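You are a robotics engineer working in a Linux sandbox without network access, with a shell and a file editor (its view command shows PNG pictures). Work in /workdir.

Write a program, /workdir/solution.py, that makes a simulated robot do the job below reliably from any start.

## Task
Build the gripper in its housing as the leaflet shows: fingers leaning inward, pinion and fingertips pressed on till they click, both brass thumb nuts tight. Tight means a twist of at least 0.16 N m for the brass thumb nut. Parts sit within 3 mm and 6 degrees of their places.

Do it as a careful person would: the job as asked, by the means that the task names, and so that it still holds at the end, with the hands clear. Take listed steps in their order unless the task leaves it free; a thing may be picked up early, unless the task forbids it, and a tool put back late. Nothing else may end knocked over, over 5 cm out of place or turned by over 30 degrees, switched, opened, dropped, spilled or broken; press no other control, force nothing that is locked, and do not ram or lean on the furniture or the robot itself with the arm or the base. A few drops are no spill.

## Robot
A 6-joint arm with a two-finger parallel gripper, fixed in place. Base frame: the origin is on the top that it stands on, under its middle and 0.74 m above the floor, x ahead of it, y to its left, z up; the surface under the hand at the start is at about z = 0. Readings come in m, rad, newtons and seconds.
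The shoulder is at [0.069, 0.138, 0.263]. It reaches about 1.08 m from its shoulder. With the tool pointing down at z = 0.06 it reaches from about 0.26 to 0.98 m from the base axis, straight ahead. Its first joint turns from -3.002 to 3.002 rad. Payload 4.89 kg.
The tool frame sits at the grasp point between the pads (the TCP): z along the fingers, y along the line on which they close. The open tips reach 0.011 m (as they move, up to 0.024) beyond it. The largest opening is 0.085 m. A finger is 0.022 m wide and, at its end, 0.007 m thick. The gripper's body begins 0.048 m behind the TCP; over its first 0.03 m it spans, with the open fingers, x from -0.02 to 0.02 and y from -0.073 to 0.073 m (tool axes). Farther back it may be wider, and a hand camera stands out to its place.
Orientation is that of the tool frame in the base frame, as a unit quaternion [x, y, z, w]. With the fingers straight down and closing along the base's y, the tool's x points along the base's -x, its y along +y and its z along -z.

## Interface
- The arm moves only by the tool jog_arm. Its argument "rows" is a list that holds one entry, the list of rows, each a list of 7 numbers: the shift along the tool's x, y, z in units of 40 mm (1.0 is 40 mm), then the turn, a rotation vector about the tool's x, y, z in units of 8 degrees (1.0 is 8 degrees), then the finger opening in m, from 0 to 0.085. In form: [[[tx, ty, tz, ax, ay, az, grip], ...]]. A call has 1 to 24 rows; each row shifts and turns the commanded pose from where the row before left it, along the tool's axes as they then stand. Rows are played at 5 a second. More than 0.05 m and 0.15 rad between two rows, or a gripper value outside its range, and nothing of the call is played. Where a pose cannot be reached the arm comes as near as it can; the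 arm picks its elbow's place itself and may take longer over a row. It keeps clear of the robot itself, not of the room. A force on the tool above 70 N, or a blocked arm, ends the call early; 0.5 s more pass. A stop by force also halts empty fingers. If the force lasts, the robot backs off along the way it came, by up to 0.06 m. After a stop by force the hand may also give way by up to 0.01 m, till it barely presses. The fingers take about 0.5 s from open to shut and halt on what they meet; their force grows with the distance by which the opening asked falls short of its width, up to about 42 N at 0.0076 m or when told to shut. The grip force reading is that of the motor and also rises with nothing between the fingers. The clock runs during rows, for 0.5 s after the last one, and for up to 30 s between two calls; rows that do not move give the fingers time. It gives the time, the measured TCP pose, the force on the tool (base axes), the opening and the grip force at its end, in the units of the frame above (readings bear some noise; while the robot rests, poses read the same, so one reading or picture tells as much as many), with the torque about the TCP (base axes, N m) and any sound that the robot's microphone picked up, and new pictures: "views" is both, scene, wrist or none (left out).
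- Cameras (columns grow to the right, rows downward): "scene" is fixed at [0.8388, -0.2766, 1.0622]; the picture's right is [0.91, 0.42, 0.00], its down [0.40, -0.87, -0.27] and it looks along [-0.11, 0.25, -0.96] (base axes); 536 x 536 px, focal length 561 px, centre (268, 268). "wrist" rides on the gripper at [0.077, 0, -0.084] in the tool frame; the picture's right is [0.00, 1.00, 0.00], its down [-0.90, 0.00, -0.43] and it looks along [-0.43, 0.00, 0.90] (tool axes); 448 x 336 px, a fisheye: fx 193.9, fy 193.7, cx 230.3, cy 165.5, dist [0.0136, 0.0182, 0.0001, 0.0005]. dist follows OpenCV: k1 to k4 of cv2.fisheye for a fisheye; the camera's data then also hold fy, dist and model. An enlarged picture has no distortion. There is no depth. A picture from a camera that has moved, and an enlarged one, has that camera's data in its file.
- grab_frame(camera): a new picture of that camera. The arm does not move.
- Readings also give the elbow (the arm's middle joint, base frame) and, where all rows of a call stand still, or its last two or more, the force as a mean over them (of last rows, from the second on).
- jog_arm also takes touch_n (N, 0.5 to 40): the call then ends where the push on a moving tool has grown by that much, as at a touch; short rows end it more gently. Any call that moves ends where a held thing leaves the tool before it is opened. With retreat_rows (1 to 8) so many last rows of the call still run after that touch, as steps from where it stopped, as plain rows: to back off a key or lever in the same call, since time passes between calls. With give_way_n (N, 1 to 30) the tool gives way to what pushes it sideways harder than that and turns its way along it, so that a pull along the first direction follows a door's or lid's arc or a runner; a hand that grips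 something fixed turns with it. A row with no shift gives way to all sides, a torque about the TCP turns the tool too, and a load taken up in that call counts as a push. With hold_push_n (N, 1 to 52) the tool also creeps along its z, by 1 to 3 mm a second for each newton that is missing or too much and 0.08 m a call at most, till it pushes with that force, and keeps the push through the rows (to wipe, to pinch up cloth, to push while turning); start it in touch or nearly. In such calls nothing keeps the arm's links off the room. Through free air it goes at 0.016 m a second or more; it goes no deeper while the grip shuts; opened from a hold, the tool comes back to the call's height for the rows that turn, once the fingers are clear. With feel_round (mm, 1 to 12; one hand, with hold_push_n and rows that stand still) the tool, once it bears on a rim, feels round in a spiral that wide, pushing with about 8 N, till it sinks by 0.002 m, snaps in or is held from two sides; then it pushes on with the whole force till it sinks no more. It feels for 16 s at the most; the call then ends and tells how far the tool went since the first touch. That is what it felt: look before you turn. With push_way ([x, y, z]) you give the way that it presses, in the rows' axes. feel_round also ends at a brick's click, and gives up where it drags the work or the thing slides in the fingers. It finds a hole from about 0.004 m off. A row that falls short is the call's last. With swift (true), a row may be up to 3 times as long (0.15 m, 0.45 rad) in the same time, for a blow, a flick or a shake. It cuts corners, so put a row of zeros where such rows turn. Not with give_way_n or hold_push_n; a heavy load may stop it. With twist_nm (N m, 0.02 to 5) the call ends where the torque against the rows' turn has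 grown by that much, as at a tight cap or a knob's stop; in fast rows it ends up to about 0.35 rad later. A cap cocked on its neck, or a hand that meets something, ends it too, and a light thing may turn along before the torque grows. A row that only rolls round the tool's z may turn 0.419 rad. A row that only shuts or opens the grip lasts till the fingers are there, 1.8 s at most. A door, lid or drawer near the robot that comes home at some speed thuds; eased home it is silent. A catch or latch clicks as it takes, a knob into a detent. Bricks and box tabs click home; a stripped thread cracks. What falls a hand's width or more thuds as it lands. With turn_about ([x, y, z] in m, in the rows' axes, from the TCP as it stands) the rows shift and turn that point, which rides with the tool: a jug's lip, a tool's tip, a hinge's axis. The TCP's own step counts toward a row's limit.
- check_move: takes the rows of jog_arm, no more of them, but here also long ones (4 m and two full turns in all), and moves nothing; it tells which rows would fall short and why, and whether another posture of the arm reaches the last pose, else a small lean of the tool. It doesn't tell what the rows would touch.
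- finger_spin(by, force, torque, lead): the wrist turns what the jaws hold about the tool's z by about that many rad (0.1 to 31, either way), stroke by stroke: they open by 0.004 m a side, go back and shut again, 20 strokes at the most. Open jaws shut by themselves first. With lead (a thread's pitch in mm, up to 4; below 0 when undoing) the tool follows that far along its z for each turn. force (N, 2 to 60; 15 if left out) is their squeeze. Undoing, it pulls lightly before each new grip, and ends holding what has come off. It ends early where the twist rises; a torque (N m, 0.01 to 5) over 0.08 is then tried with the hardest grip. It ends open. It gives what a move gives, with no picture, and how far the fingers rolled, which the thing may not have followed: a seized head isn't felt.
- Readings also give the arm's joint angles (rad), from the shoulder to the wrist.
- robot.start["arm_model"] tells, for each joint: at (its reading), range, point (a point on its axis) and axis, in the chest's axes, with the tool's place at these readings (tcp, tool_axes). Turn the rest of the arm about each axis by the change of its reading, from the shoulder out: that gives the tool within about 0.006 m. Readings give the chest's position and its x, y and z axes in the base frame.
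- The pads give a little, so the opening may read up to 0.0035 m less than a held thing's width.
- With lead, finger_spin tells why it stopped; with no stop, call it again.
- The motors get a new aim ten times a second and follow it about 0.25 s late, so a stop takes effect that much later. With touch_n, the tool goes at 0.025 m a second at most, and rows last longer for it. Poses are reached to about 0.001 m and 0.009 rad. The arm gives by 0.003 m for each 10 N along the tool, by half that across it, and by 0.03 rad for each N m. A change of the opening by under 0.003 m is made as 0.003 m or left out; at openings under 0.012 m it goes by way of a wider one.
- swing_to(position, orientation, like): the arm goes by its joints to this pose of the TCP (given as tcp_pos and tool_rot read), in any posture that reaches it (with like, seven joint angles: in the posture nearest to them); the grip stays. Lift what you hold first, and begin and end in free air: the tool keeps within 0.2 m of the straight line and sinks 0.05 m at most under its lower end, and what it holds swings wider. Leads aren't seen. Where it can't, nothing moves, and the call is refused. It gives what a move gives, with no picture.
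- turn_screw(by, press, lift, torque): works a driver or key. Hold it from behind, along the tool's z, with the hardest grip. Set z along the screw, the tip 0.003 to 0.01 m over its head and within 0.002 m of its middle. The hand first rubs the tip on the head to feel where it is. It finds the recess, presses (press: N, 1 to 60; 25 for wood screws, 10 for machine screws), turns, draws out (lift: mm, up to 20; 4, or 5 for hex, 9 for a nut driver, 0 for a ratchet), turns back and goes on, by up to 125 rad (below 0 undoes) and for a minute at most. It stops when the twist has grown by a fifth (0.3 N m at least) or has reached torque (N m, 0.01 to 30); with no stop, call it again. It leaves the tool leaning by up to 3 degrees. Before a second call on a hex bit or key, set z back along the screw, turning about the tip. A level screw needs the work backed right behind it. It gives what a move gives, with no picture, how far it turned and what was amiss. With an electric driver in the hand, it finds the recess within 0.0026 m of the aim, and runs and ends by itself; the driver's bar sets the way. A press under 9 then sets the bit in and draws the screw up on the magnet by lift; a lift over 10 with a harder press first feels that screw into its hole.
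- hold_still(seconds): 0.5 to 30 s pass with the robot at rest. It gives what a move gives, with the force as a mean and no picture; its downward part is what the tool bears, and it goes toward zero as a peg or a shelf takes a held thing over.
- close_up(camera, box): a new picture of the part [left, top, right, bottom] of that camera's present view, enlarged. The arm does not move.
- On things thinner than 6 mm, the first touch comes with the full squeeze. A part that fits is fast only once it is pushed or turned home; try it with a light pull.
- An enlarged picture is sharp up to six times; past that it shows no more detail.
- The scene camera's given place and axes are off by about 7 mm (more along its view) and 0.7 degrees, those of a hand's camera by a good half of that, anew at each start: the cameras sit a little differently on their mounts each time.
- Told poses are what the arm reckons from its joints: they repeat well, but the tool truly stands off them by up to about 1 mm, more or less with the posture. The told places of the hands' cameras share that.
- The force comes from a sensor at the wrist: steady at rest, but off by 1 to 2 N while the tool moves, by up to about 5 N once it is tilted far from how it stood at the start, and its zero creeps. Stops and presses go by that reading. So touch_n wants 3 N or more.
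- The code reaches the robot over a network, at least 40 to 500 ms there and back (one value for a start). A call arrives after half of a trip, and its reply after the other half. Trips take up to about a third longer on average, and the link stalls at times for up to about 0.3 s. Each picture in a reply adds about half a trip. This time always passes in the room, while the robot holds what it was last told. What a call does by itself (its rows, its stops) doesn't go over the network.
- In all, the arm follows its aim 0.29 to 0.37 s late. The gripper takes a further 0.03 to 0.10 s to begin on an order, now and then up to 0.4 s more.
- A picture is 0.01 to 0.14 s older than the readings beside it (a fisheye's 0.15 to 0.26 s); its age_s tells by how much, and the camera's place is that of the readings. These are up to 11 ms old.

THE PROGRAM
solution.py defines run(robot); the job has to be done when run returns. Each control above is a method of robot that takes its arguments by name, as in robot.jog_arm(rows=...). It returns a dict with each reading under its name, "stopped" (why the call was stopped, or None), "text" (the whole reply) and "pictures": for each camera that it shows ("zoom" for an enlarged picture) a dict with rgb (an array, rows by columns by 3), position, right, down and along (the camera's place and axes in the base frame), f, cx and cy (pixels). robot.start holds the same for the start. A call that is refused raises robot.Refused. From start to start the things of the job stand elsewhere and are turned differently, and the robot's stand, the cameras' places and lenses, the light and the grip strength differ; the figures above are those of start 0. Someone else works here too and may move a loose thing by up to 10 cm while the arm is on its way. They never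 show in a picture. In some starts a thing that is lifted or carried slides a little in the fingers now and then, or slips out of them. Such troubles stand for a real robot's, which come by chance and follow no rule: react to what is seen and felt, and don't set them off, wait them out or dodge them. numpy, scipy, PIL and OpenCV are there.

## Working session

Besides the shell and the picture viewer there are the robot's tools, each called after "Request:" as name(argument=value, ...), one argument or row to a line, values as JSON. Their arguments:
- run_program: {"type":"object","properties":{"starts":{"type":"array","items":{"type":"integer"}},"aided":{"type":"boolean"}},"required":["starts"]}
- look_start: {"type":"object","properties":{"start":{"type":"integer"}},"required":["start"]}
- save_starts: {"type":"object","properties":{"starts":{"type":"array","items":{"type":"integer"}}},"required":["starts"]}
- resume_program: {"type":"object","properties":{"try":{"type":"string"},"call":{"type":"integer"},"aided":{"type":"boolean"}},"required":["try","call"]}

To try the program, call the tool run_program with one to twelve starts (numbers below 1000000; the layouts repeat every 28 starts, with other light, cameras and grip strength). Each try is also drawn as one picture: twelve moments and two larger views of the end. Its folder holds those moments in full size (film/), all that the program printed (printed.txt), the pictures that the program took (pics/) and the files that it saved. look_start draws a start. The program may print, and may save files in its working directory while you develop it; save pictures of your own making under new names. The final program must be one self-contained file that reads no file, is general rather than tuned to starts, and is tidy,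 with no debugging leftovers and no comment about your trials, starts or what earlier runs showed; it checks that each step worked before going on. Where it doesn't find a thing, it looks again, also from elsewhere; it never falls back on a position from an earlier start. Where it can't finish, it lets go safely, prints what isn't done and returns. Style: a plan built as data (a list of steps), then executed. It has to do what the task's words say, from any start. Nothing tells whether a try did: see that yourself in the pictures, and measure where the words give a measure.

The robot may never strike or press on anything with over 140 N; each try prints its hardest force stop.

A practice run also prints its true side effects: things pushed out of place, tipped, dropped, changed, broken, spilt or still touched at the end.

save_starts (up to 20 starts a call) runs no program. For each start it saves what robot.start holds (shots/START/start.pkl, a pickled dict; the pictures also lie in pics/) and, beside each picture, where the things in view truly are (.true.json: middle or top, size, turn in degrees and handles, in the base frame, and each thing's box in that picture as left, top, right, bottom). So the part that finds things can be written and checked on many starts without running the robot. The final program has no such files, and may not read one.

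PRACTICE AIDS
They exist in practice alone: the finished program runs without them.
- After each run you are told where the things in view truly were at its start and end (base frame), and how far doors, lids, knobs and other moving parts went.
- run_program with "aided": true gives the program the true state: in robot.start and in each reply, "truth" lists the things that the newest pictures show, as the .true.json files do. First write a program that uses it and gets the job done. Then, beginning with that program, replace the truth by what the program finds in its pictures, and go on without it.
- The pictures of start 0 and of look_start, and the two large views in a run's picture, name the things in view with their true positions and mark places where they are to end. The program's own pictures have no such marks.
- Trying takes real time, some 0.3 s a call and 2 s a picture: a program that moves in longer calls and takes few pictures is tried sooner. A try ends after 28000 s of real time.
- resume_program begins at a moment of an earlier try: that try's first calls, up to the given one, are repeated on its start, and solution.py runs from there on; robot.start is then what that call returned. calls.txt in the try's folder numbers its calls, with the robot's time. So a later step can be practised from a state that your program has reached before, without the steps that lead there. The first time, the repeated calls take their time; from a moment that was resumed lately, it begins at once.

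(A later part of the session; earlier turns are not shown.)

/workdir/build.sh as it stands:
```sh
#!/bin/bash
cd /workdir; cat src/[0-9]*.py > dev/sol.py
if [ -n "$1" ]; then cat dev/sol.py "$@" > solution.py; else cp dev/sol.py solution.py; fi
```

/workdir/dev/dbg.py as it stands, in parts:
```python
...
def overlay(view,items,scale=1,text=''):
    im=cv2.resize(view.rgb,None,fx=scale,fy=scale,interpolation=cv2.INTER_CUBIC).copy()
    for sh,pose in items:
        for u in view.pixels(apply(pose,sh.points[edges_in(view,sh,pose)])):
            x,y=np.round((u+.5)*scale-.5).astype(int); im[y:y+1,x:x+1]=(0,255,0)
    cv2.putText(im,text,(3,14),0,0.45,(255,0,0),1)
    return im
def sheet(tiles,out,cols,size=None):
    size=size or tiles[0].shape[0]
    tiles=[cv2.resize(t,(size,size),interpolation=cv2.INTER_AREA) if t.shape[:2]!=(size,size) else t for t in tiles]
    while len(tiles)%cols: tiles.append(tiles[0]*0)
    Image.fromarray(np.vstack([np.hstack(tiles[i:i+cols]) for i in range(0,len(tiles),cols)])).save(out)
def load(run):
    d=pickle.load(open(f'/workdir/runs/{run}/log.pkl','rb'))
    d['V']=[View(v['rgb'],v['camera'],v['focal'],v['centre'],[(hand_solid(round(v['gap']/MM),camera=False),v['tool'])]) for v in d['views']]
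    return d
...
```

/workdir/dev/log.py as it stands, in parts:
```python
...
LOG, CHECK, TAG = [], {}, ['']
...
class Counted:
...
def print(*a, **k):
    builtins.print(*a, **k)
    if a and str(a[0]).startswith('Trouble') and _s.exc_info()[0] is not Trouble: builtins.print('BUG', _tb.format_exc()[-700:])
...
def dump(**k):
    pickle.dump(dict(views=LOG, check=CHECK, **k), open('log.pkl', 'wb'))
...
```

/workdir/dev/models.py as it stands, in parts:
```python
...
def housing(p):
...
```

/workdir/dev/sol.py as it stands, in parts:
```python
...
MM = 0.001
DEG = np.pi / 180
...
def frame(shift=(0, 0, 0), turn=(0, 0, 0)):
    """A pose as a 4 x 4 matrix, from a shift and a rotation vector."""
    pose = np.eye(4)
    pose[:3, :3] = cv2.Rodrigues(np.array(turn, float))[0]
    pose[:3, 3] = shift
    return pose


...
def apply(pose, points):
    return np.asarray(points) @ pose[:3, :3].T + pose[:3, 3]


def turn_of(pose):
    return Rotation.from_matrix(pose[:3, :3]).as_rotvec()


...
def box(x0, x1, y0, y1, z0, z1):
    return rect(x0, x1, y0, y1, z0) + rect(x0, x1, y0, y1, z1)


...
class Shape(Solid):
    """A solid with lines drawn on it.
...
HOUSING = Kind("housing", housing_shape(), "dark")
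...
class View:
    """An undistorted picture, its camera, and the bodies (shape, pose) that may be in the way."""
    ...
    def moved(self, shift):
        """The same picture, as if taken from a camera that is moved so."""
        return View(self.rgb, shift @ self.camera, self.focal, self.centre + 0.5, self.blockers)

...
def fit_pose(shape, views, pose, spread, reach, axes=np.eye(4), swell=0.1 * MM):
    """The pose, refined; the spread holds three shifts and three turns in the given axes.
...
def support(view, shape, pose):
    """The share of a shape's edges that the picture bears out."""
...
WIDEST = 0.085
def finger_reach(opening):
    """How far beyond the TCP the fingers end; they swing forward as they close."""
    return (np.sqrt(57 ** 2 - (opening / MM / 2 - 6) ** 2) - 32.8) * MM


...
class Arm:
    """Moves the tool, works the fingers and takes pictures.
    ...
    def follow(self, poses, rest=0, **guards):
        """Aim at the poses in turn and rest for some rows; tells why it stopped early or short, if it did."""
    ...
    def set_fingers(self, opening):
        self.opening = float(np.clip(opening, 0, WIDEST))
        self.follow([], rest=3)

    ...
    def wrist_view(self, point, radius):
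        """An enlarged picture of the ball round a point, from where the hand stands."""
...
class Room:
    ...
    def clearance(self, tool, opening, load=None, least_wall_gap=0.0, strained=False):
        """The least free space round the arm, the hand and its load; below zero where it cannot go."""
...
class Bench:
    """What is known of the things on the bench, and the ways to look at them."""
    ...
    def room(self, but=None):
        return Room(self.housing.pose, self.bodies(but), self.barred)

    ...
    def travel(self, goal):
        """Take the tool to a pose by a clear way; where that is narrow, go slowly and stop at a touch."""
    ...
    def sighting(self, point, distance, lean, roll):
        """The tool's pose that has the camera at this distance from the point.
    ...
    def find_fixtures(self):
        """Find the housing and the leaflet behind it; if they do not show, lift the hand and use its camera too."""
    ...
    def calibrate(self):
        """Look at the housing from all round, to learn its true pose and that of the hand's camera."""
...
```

View /tmp/m.png

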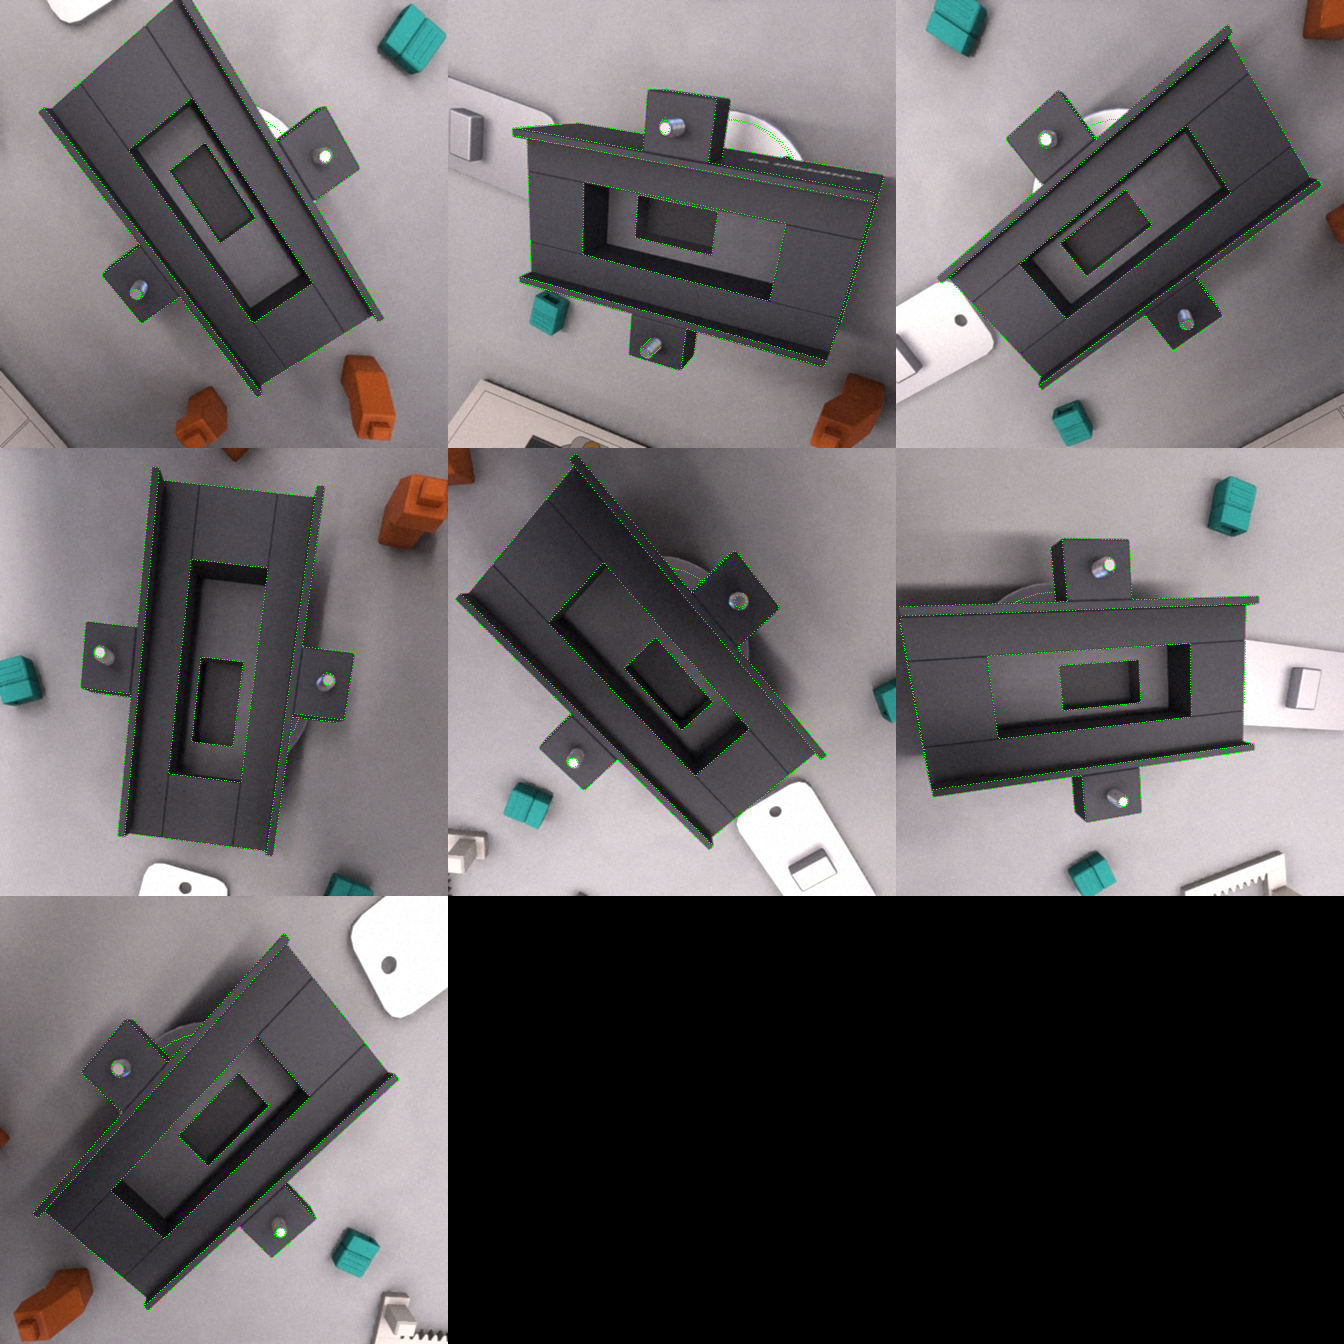

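```bash
cd /workdir && cat src/40_body.py; sed -n '1,/^def housing_shape/p' src/10_shapes.py
```

```text
# ---------------------------------------------------------------- the robot's body

SHOULDER = np.array([0.06, 0, 0.263])
UPPER_ARM, FOREARM, SIDESTEP, WRIST_LINK, HAND_LENGTH = 0.425, 0.392, 0.134, 0.1, 0.242
UPPER_ARM_SIDESTEP = 0.158
LINK_RADII = np.linspace([0.06, 0.06, 0.06, 0.05, 0.05, 0.05], [0.06, 0.06, 0.05, 0.05, 0.05, 0.045], 7).ravel()
ROLL_LIMIT = 3.0
HEADING_LIMIT = 1.88    # farther round, the arm meets the mast on its stand
BEND_LIMIT = 2.55       # with the wrist bent farther, the hand meets the forearm
WIDEST = 0.085


def finger_reach(opening):
    """How far beyond the TCP the fingers end; they swing forward as they close."""
    return (np.sqrt(57 ** 2 - (opening / MM / 2 - 6) ** 2) - 32.8) * MM


@lru_cache
def hand_solid(opening_mm, camera=True):
    """Pads, their backings, knuckles, links, body and camera, in the tool frame."""
    end = finger_reach(opening_mm * MM) / MM
    pieces = [box(-38, 38, -38, 38, -180, -86), box(-20, 20, -38, 38, -86, -50), box(-57, -32, -15, 15, -125, -86)]
    if camera:
        pieces.append(box(38, 99, -15, 15, -125, -86))
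    for s in (1, -1):
        face, back, knuckle = (s * (opening_mm / 2 + y) for y in (0, 6.5, 33))
        pieces += [box(-11, 11, face, back, end - 37.5, end - 2.5) + rect(-8.5, 8.5, face, back, end),
                   box(-7.5, 7.5, back, back + s * 6.5, end - 39, end - 14)
                   + rect(-7.5, 7.5, back, back + s * 4, end - 6),
                   box(-14, 14, face, knuckle, end - 60, end - 38) + rect(-14, 14, s * 20, s * 71, -70),
                   rect(-19.5, 19.5, face, face + s * 13, end - 40) + rect(-19.5, 19.5, 0, s * 25, -60),
                   box(-14, 14, 0, s * 71, -93, -66)]
    return Solid(pieces)


def wrist_axes(position, along):
    """For a TCP and the tool's z: the axes of the elbow and of the middle wrist joint."""
    x, y, _ = position - HAND_LENGTH * along - SHOULDER
    heading = np.arctan2(y, x) - np.arcsin(min(1.0, SIDESTEP / np.hypot(x, y)))
    elbow_axis = np.array([-np.sin(heading), np.cos(heading), 0])
    return elbow_axis, unit(cross(along, elbow_axis))


def rolled(position, along, roll):
    """The tool's pose with its last joint at this angle."""
    _, outward = wrist_axes(position, along)
    return axes_frame(-outward, cross(outward, along), along, position) @ spin(roll)


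def roll_of(tool):
    _, outward = wrist_axes(tool[:3, 3], tool[:3, 2])
    return np.arctan2(outward @ tool[:3, 1], -outward @ tool[:3, 0])


def tilt_of(pose):
    """The angle between a pose's z and the vertical, whichever way it points."""
    return np.arccos(min(1.0, abs(pose[2, 2])))


def arm_points(tool, strained=False):
    """The centres of balls (LINK_RADII) that fill the arm's links, or None where it cannot hold the tool so.

    Unless it may be strained, the arm keeps a little of its reach and of its last joint's range to spare.
    """
    elbow_axis, outward = wrist_axes(tool[:3, 3], tool[:3, 2])
    wrist = tool[:3, 3] - HAND_LENGTH * tool[:3, 2]
    bend = wrist - WRIST_LINK * outward
    span = bend - SIDESTEP * elbow_axis - SHOULDER
    length = norm(span)
    spare = 1 * MM if strained else 6 * MM
    if not 0.195 + spare < length < UPPER_ARM + FOREARM - spare or abs(roll_of(tool)) > ROLL_LIMIT - 10 * spare:
        return None
    if elbow_axis[1] < np.cos(HEADING_LIMIT) or tool[:3, 2] @ elbow_axis < np.cos(BEND_LIMIT):
        return None
    ahead = (UPPER_ARM ** 2 - FOREARM ** 2 + length ** 2) / (2 * length)
    elbow = SHOULDER + (ahead * span + np.sqrt(UPPER_ARM ** 2 - ahead ** 2) * cross(span, elbow_axis)) / length
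    aside = UPPER_ARM_SIDESTEP * elbow_axis
    chain = np.array([SHOULDER + aside, elbow + aside, elbow, SHOULDER + span, bend, wrist,
                      wrist + 0.06 * tool[:3, 2]])
    return np.linspace(chain[:-1], chain[1:], 7).reshape(-1, 3)


def line(start, end, step=0.035, turn=0.13):
    """Poses on the straight way between two, with the last joint kept within its range."""
    rolls, lean = (roll_of(start), roll_of(end)), swing(start[:3, 2], end[:3, 2])
    distance, angle = apart(start, end)
    if abs(rolls[1] - rolls[0]) > 1:
        angle = max(angle, abs(rolls[1] - rolls[0]))
    for count in range(int(max(distance / step, angle / turn)) + 1, 200, 2):
        poses = [rolled(start[:3, 3] + share * (end - start)[:3, 3],
                        frame(turn=share * lean)[:3, :3] @ start[:3, 2],
                        rolls[0] + share * (rolls[1] - rolls[0]))
                 for share in np.linspace(0, 1, count + 1)]
        if all(apart(a, b)[1] < 0.145 for a, b in zip(poses, poses[1:])):
            break
    return poses[1:]


# ---------------------------------------------------------------- shapes

def rect(x0, x1, y0, y1, z):
    return [(x0, y0, z), (x1, y0, z), (x1, y1, z), (x0, y1, z)]


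def box(x0, x1, y0, y1, z0, z1):
    return rect(x0, x1, y0, y1, z0) + rect(x0, x1, y0, y1, z1)


def ring(radius, z, y=0.0, sides=20):
    angles = np.arange(sides) * 2 * np.pi / sides
    return [(radius * np.cos(a), y + radius * np.sin(a), z) for a in angles]


def rod(radius, z0, z1, y=0.0, sides=20):
    return ring(radius, z0, y, sides) + ring(radius, z1, y, sides)


def rounded(corners, radius):
    """The solid that balls of this radius span when set at the corners."""
    ball = unit(np.array([p for p in product((-1, 0, 1), repeat=3) if any(p)], float))
    return (np.array(corners, float)[:, None] + radius * ball).reshape(-1, 3)


def loop(points, normal):
    """Lines round the points, drawn on a face with this normal."""
    return [(a, b, normal) for a, b in zip(points, points[1:] + points[:1])]


def belt(x0, x1, y0, y1, z):
    """Lines round the four sides of a box."""
    sides = zip(loop(rect(x0, x1, y0, y1, z), None), (-EY, EX, EY, -EX))
    return [(a, b, normal) for (a, b, _), normal in sides]


class Solid:
    """A union of convex pieces, each given by its corners in millimetres."""

    def __init__(self, pieces):
        self.hulls = [ConvexHull(np.array(piece, float) * MM) for piece in pieces]
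        planes = [np.unique(hull.equations.round(7), axis=0) for hull in self.hulls]
        self.planes = np.vstack(planes)
        self.first_plane = np.cumsum([0] + [len(p) for p in planes[:-1]])
        self.pieces = [hull.points[hull.vertices] for hull in self.hulls]
        self.corners = np.vstack(self.pieces)
        self.middle = (self.corners.min(0) + self.corners.max(0)) / 2
        self.radius = norm(self.corners - self.middle, axis=1).max()

    def distance(self, points):
        """How far the points lie outside (a lower bound); below zero inside."""
        heights = self.planes[:, :3] @ points.T + self.planes[:, 3:]
        return np.min([piece.max(0) for piece in np.split(heights, self.first_plane[1:])], axis=0)

    def hides(self, eye, points, margin=-0.15 * MM):
        """Whether the solid, grown by the margin, lies between the eye and each point."""
        rays = points - eye
        hidden = norm(np.cross(unit(rays), self.middle - eye), axis=1) < self.radius + abs(margin)
        if hidden.any():
            rate = rays[hidden] @ self.planes[:, :3].T
            rate[abs(rate) < 1e-12] = 1e-12
            crossing = (margin - self.planes[:, :3] @ eye - self.planes[:, 3]) / rate
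            enter = np.maximum.reduceat(np.where(rate < 0, crossing, 0), self.first_plane, axis=1)
            leave = np.minimum.reduceat(np.where(rate > 0, crossing, 1), self.first_plane, axis=1)
            hidden[hidden] = (np.maximum(enter, 0) < np.minimum(leave, 1)).any(1)
        return hidden


class Shape(Solid):
    """A solid with lines drawn on it.

    It keeps points along its edges, to be matched with pictures, and points
    on its skin, to read its colour and to keep the hand clear of it.
    """

    def __init__(self, pieces, lines=(), spacing=0.8):
        super().__init__(pieces)
        self.mass_centre = np.average([piece.mean(0) for piece in self.pieces], 0,
                                      [hull.volume for hull in self.hulls])
        self._sample_edges(lines, spacing * MM)
        self._sample_skin(4 * spacing * MM)

    def _sample_edges(self, lines, spacing):
        edges = [(np.array(a) * MM, np.array(b) * MM, n, n) for a, b, n in lines]
        for hull in self.hulls:
            normals = hull.equations[:, :3]
            for (face, corner), other in np.ndenumerate(hull.neighbors):
                if face < other and normals[face] @ normals[other] < 0.9999:
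                    ends = hull.points[np.delete(hull.simplices[face], corner)]
                    edges.append((*ends, normals[face], normals[other]))
        samples = []
        for a, b, left, right in edges:
            count = round(norm(b - a) / spacing)
            samples += [(a + (b - a) * (i + 0.5) / count, unit(b - a), left, right)
                        for i in range(count)]
        points, along, left, right = np.array(samples, float).transpose(1, 0, 2)
        bend = (left * right).sum(1)
        drawn = bend > 0.9999
        outer = np.ones(len(points), bool)
        for own, other in ((left, right), (right, left)):
            onto_face = unit(own * bend[:, None] - other)
            outer &= self.distance(points + 0.1 * MM * (own + onto_face)) > 0
        keep = outer | drawn
        self.points, self.along = points[keep], along[keep]
        self.left, self.right = left[keep], right[keep]
        self.sharp = (drawn | (bend < 0.65))[keep]

    def _sample_skin(self, spacing):
        random = np.random.default_rng(0)
        points, normals = [], []
        for hull in self.hulls:
            faces = hull.points[hull.simplices]
            areas = norm(np.cross(faces[:, 1] - faces[:, 0], faces[:, 2] - faces[:, 0]), axis=1)
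            chosen = random.choice(len(faces), int(hull.area / spacing ** 2) + 1, p=areas / areas.sum())
            weights = random.dirichlet(np.ones(3), len(chosen))
            points.append(np.einsum("nk,nkd->nd", weights, faces[chosen]))
            normals.append(hull.equations[chosen, :3])
        points, normals = np.vstack(points), np.vstack(normals)
        outer = self.distance(points + 0.1 * MM * normals) > 0
        self.skin, self.skin_normals = points[outer], normals[outer]
        outline = np.vstack([self.corners, self.points])
        _, distinct = np.unique(np.round(outline / spacing), axis=0, return_index=True)
        self.cloud = np.vstack([self.skin, outline[distinct]])

    def edges_seen(self, eye, most=2000):
        """The indices of the edge points that show from this eye (in the shape's frame)."""
        rays = unit(eye - self.points)
        left, right = (rays * self.left).sum(1), (rays * self.right).sum(1)
        end_on = abs((rays * self.along).sum(1)) > 0.88
        facing = np.flatnonzero(((left * right < 0) | (self.sharp & (np.maximum(left, right) > 0.15))) & ~end_on)
        facing = facing[::len(facing) // most + 1]
        return facing[~self.hides(eye, self.points[facing])]

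    def skin_seen(self, eye):
        facing = self.skin[(unit(eye - self.skin) * self.skin_normals).sum(1) > 0.2]
        return facing[~self.hides(eye, facing)]


def housing_shape():
```

```bash
cd /workdir && cat > dev/e20.py <<'EOF'

def run(robot):
    arm = Arm(Counted(robot)); b = Bench(arm); arm.opening = WIDEST
    def pads(): TAG[0] = 'pads'; arm.wrist_view(apply(arm.tool, (0, 0, 0)), arm.gap / 2 + 0.022); TAG[0] = ''
    pads()
    b.find_fixtures(); b.calibrate(); E = arm.mount_error; arm.mount_error = np.eye(4)
    pads()
    middle = apply(b.housing.pose, (0, 0, 0.07)); base = b.sighting(middle, 0.22, 0, 2.4)
    for s in ((0, 0.1, 0), (0, -0.1, 0), (0.09, 0, 0), (-0.06, 0, 0)):
        t = base @ frame(s)
        if b.room().clearance(t, arm.gap) > 0.015:
            b.travel(t); TAG[0] = 'extra'; arm.wrist_view(middle, 0.09)
    for g in (0.04, 0.012):
        arm.set_fingers(g); arm.follow([], rest=2); pads()
    dump(H=b.housing.pose, L=b.leaflet.pose, E=E)
EOF
./build.sh dev/log.py dev/e20.py
```

```text
(no output)
```

Request:
run_program(
  starts=[75],
)

```text
start 75: the program ran to its end; ended at 51 s after 32 calls; force stops 0; side effects: none; picture: runs/044_start75/film.png
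truly, at the start (base frame, m): servo middle [0.463, -0.336, 0.022], turned -162.0 degrees; toothed rack middle [0.535, -0.491, 0.016], turned -94.0 degrees; gripper finger middle [0.563, -0.248, 0.032], turned 95.0 degrees; toothed rack middle [0.636, -0.535, 0.016], turned 143.0 degrees; gripper finger middle [0.657, -0.215, 0.032], turned -49.0 degrees; cover plate middle [0.768, -0.465, 0.009], turned 36.0 degrees; pinion middle [0.51, -0.173, 0.005], turned -111.0 degrees; fingertip middle [0.802, -0.354, 0.008], turned 31.0 degrees; fingertip middle [0.588, -0.428, 0.008], turned 156.0 degrees; brass thumb nut middle [0.782, -0.627, 0.007], turned -2.0 degrees; brass thumb nut middle [0.946, -0.513, 0.007], turned 27.0 degrees
truly, at the end (base frame, m): servo middle [0.463, -0.336, 0.022], turned -162.0 degrees; toothed rack middle [0.535, -0.491, 0.016], turned -94.0 degrees; gripper finger middle [0.563, -0.248, 0.032], turned 95.0 degrees; toothed rack middle [0.636, -0.535, 0.016], turned 143.0 degrees; gripper finger middle [0.657, -0.215, 0.032], turned -49.0 degrees; cover plate middle [0.768, -0.465, 0.009], turned 36.0 degrees; pinion middle [0.51, -0.173, 0.005], turned -111.0 degrees; fingertip middle [0.802, -0.354, 0.008], turned 31.0 degrees; fingertip middle [0.588, -0.428, 0.008], turned 156.0 degrees; brass thumb nut middle [0.782, -0.627, 0.007], turned -2.0 degrees; brass thumb nut middle [0.946, -0.513, 0.007], turned 27.0 degrees; leaflet middle [0.837, -0.126, 0.133], turned -49.0 degrees
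housing [ 664.37 -339.18   -0.16    0.01    0.    -44.81] mount [ 4.23  4.71  0.99  0.17  0.   -0.29]
```

```bash
cd /workdir/dev && cat > t31.py <<'EOF'
from dbg import *
def six(p): return np.r_[p[:3, 3] / MM, turn_of(p) / DEG]
d0=load('044_start75'); H,E=d0['H'],d0['E']
for run in ('043_start75','044_start75'):
    d=load(run)
    idx=[i for i,m in enumerate(d['views']) if m['tag'].startswith('calibrate') or m['step']=='extra']
    for i in idx:
        v=d['V'][i]; v=v.moved(v.camera@E@inv(v.camera))
        p=fit_pose(HOUSING.shape,[v],H,(2*MM,2*MM,2*MM,DEG,DEG,DEG),2.5*MM)
        print(run,i,'t',d['views'][i]['t'],six(d['views'][i]['camera']),'|',six(inv(H)@p@frame((0,0,0.07)))-(0,0,70,0,0,0),'%.2f'%support(v,HOUSING.shape,p), 'f %.1f'%v.focal)
d=d0
T=[]
for i,m in enumerate(d['views']):
    if m['step']=='pads':
        v=View(m['rgb'],m['camera']@E,m['focal'],m['centre']); g=m['gap']/MM; end=finger_reach(m['gap'])/MM
        sh=Shape([box(-11, 11, s*g/2, s*(g/2+6.5), end - 37.5, end) for s in (1,-1)])
        T.append(overlay(v,[(sh,m['tool'])],scale=1.5))
sheet(T,'/tmp/m.png',2)
EOF
timeout 300 python t31.py
```

```text
043_start75 0 t 9.4 [ 675.5  -377.1   305.     14.38 -172.75  -39.09] | [-0.14 -0.25 -0.13  0.09 -0.3  -0.05] 0.94 f 521.9
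043_start75 1 t 13.2 [ 560.4  -335.2   284.     41.46  141.89   26.15] | [-0.06  0.17 -0.39  0.12  0.17  0.06] 0.78 f 527.3
043_start75 2 t 16.7 [ 621.9  -348.4   305.    106.65  120.65   26.95] | [-0.27 -0.38 -0.21 -0.18  0.13 -0.03] 0.90 f 523.1
043_start75 3 t 20.2 [ 694.   -349.    308.1   153.77   75.19    2.15] | [-0.06  0.18  0.35 -0.01  0.05 -0.03] 0.89 f 521.9
043_start75 4 t 23.8 [ 666.9  -296.5   305.2   154.57    2.7     0.61] | [-0.1   0.22  0.04  0.16  0.19  0.01] 0.87 f 526.2
043_start75 5 t 27.5 [ 622.2  -266.    291.9   138.11  -67.58   16.9 ] | [-0.17  0.33  0.19  0.14  0.28  0.1 ] 0.84 f 520.7
043_start75 6 t 31.0 [ 714.9  -342.7   305.3   113.4  -112.61  -25.26] | [ 0.13  0.33  0.33  0.19 -0.3   0.05] 0.86 f 525.0
044_start75 1 t 10.4 [ 675.8  -376.6   304.7    14.44 -172.75  -39.07] | [-0.01  0.06 -0.19  0.11 -0.29 -0.05] 0.93 f 521.9
044_start75 2 t 14.2 [ 560.8  -335.    283.9    41.39  141.77   26.4 ] | [ 0.    0.13 -0.2   0.13  0.14  0.05] 0.78 f 525.8
044_start75 3 t 17.7 [ 622.1  -348.6   305.2   106.39  121.06   27.12] | [-0.43 -0.11 -0.11 -0.15  0.13 -0.03] 0.89 f 523.1
044_start75 4 t 21.2 [ 695.   -349.3   308.6   153.83   75.36    1.71] | [ 0.18  0.09  0.32  0.    0.01 -0.03] 0.89 f 526.2
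044_start75 5 t 24.9 [ 667.   -296.    304.9   154.48    3.04    0.93] | [-0.02  0.03  0.23  0.15  0.21 -0.  ] 0.85 f 521.9
044_start75 6 t 28.6 [ 623.1  -266.    292.2   138.34  -67.53   16.92] | [0.08 0.3  0.3  0.14 0.3  0.08] 0.83 f 526.2
044_start75 7 t 32.1 [ 715.7  -342.7   305.1   113.52 -112.35  -25.27] | [-0.06 -0.15  0.27  0.17 -0.29  0.04] 0.87 f 525.8
044_start75 9 t 36.4 [ 707.5  -439.1   284.7   113.09 -112.89  -25.39] | [-0.23 -0.19  0.07  0.3  -0.14 -0.1 ] 0.79 f 416.3
044_start75 10 t 39.3 [ 707.6  -240.1   284.    113.11 -112.89  -25.91] | [-0.11 -0.13 -0.93  0.46 -0.02 -0.  ] 0.77 f 418.1
044_start75 11 t 41.8 [ 796.8  -340.3   285.1   113.22 -113.09  -25.44] | [-0.03 -0.42 -0.48  0.48 -0.12 -0.01] 0.74 f 585.9
044_start75 12 t 44.5 [ 647.2  -340.    284.7   113.07 -112.9   -25.39] | [-0.16 -0.06  0.23  0.33  0.02 -0.03] 0.95 f 397.9
```

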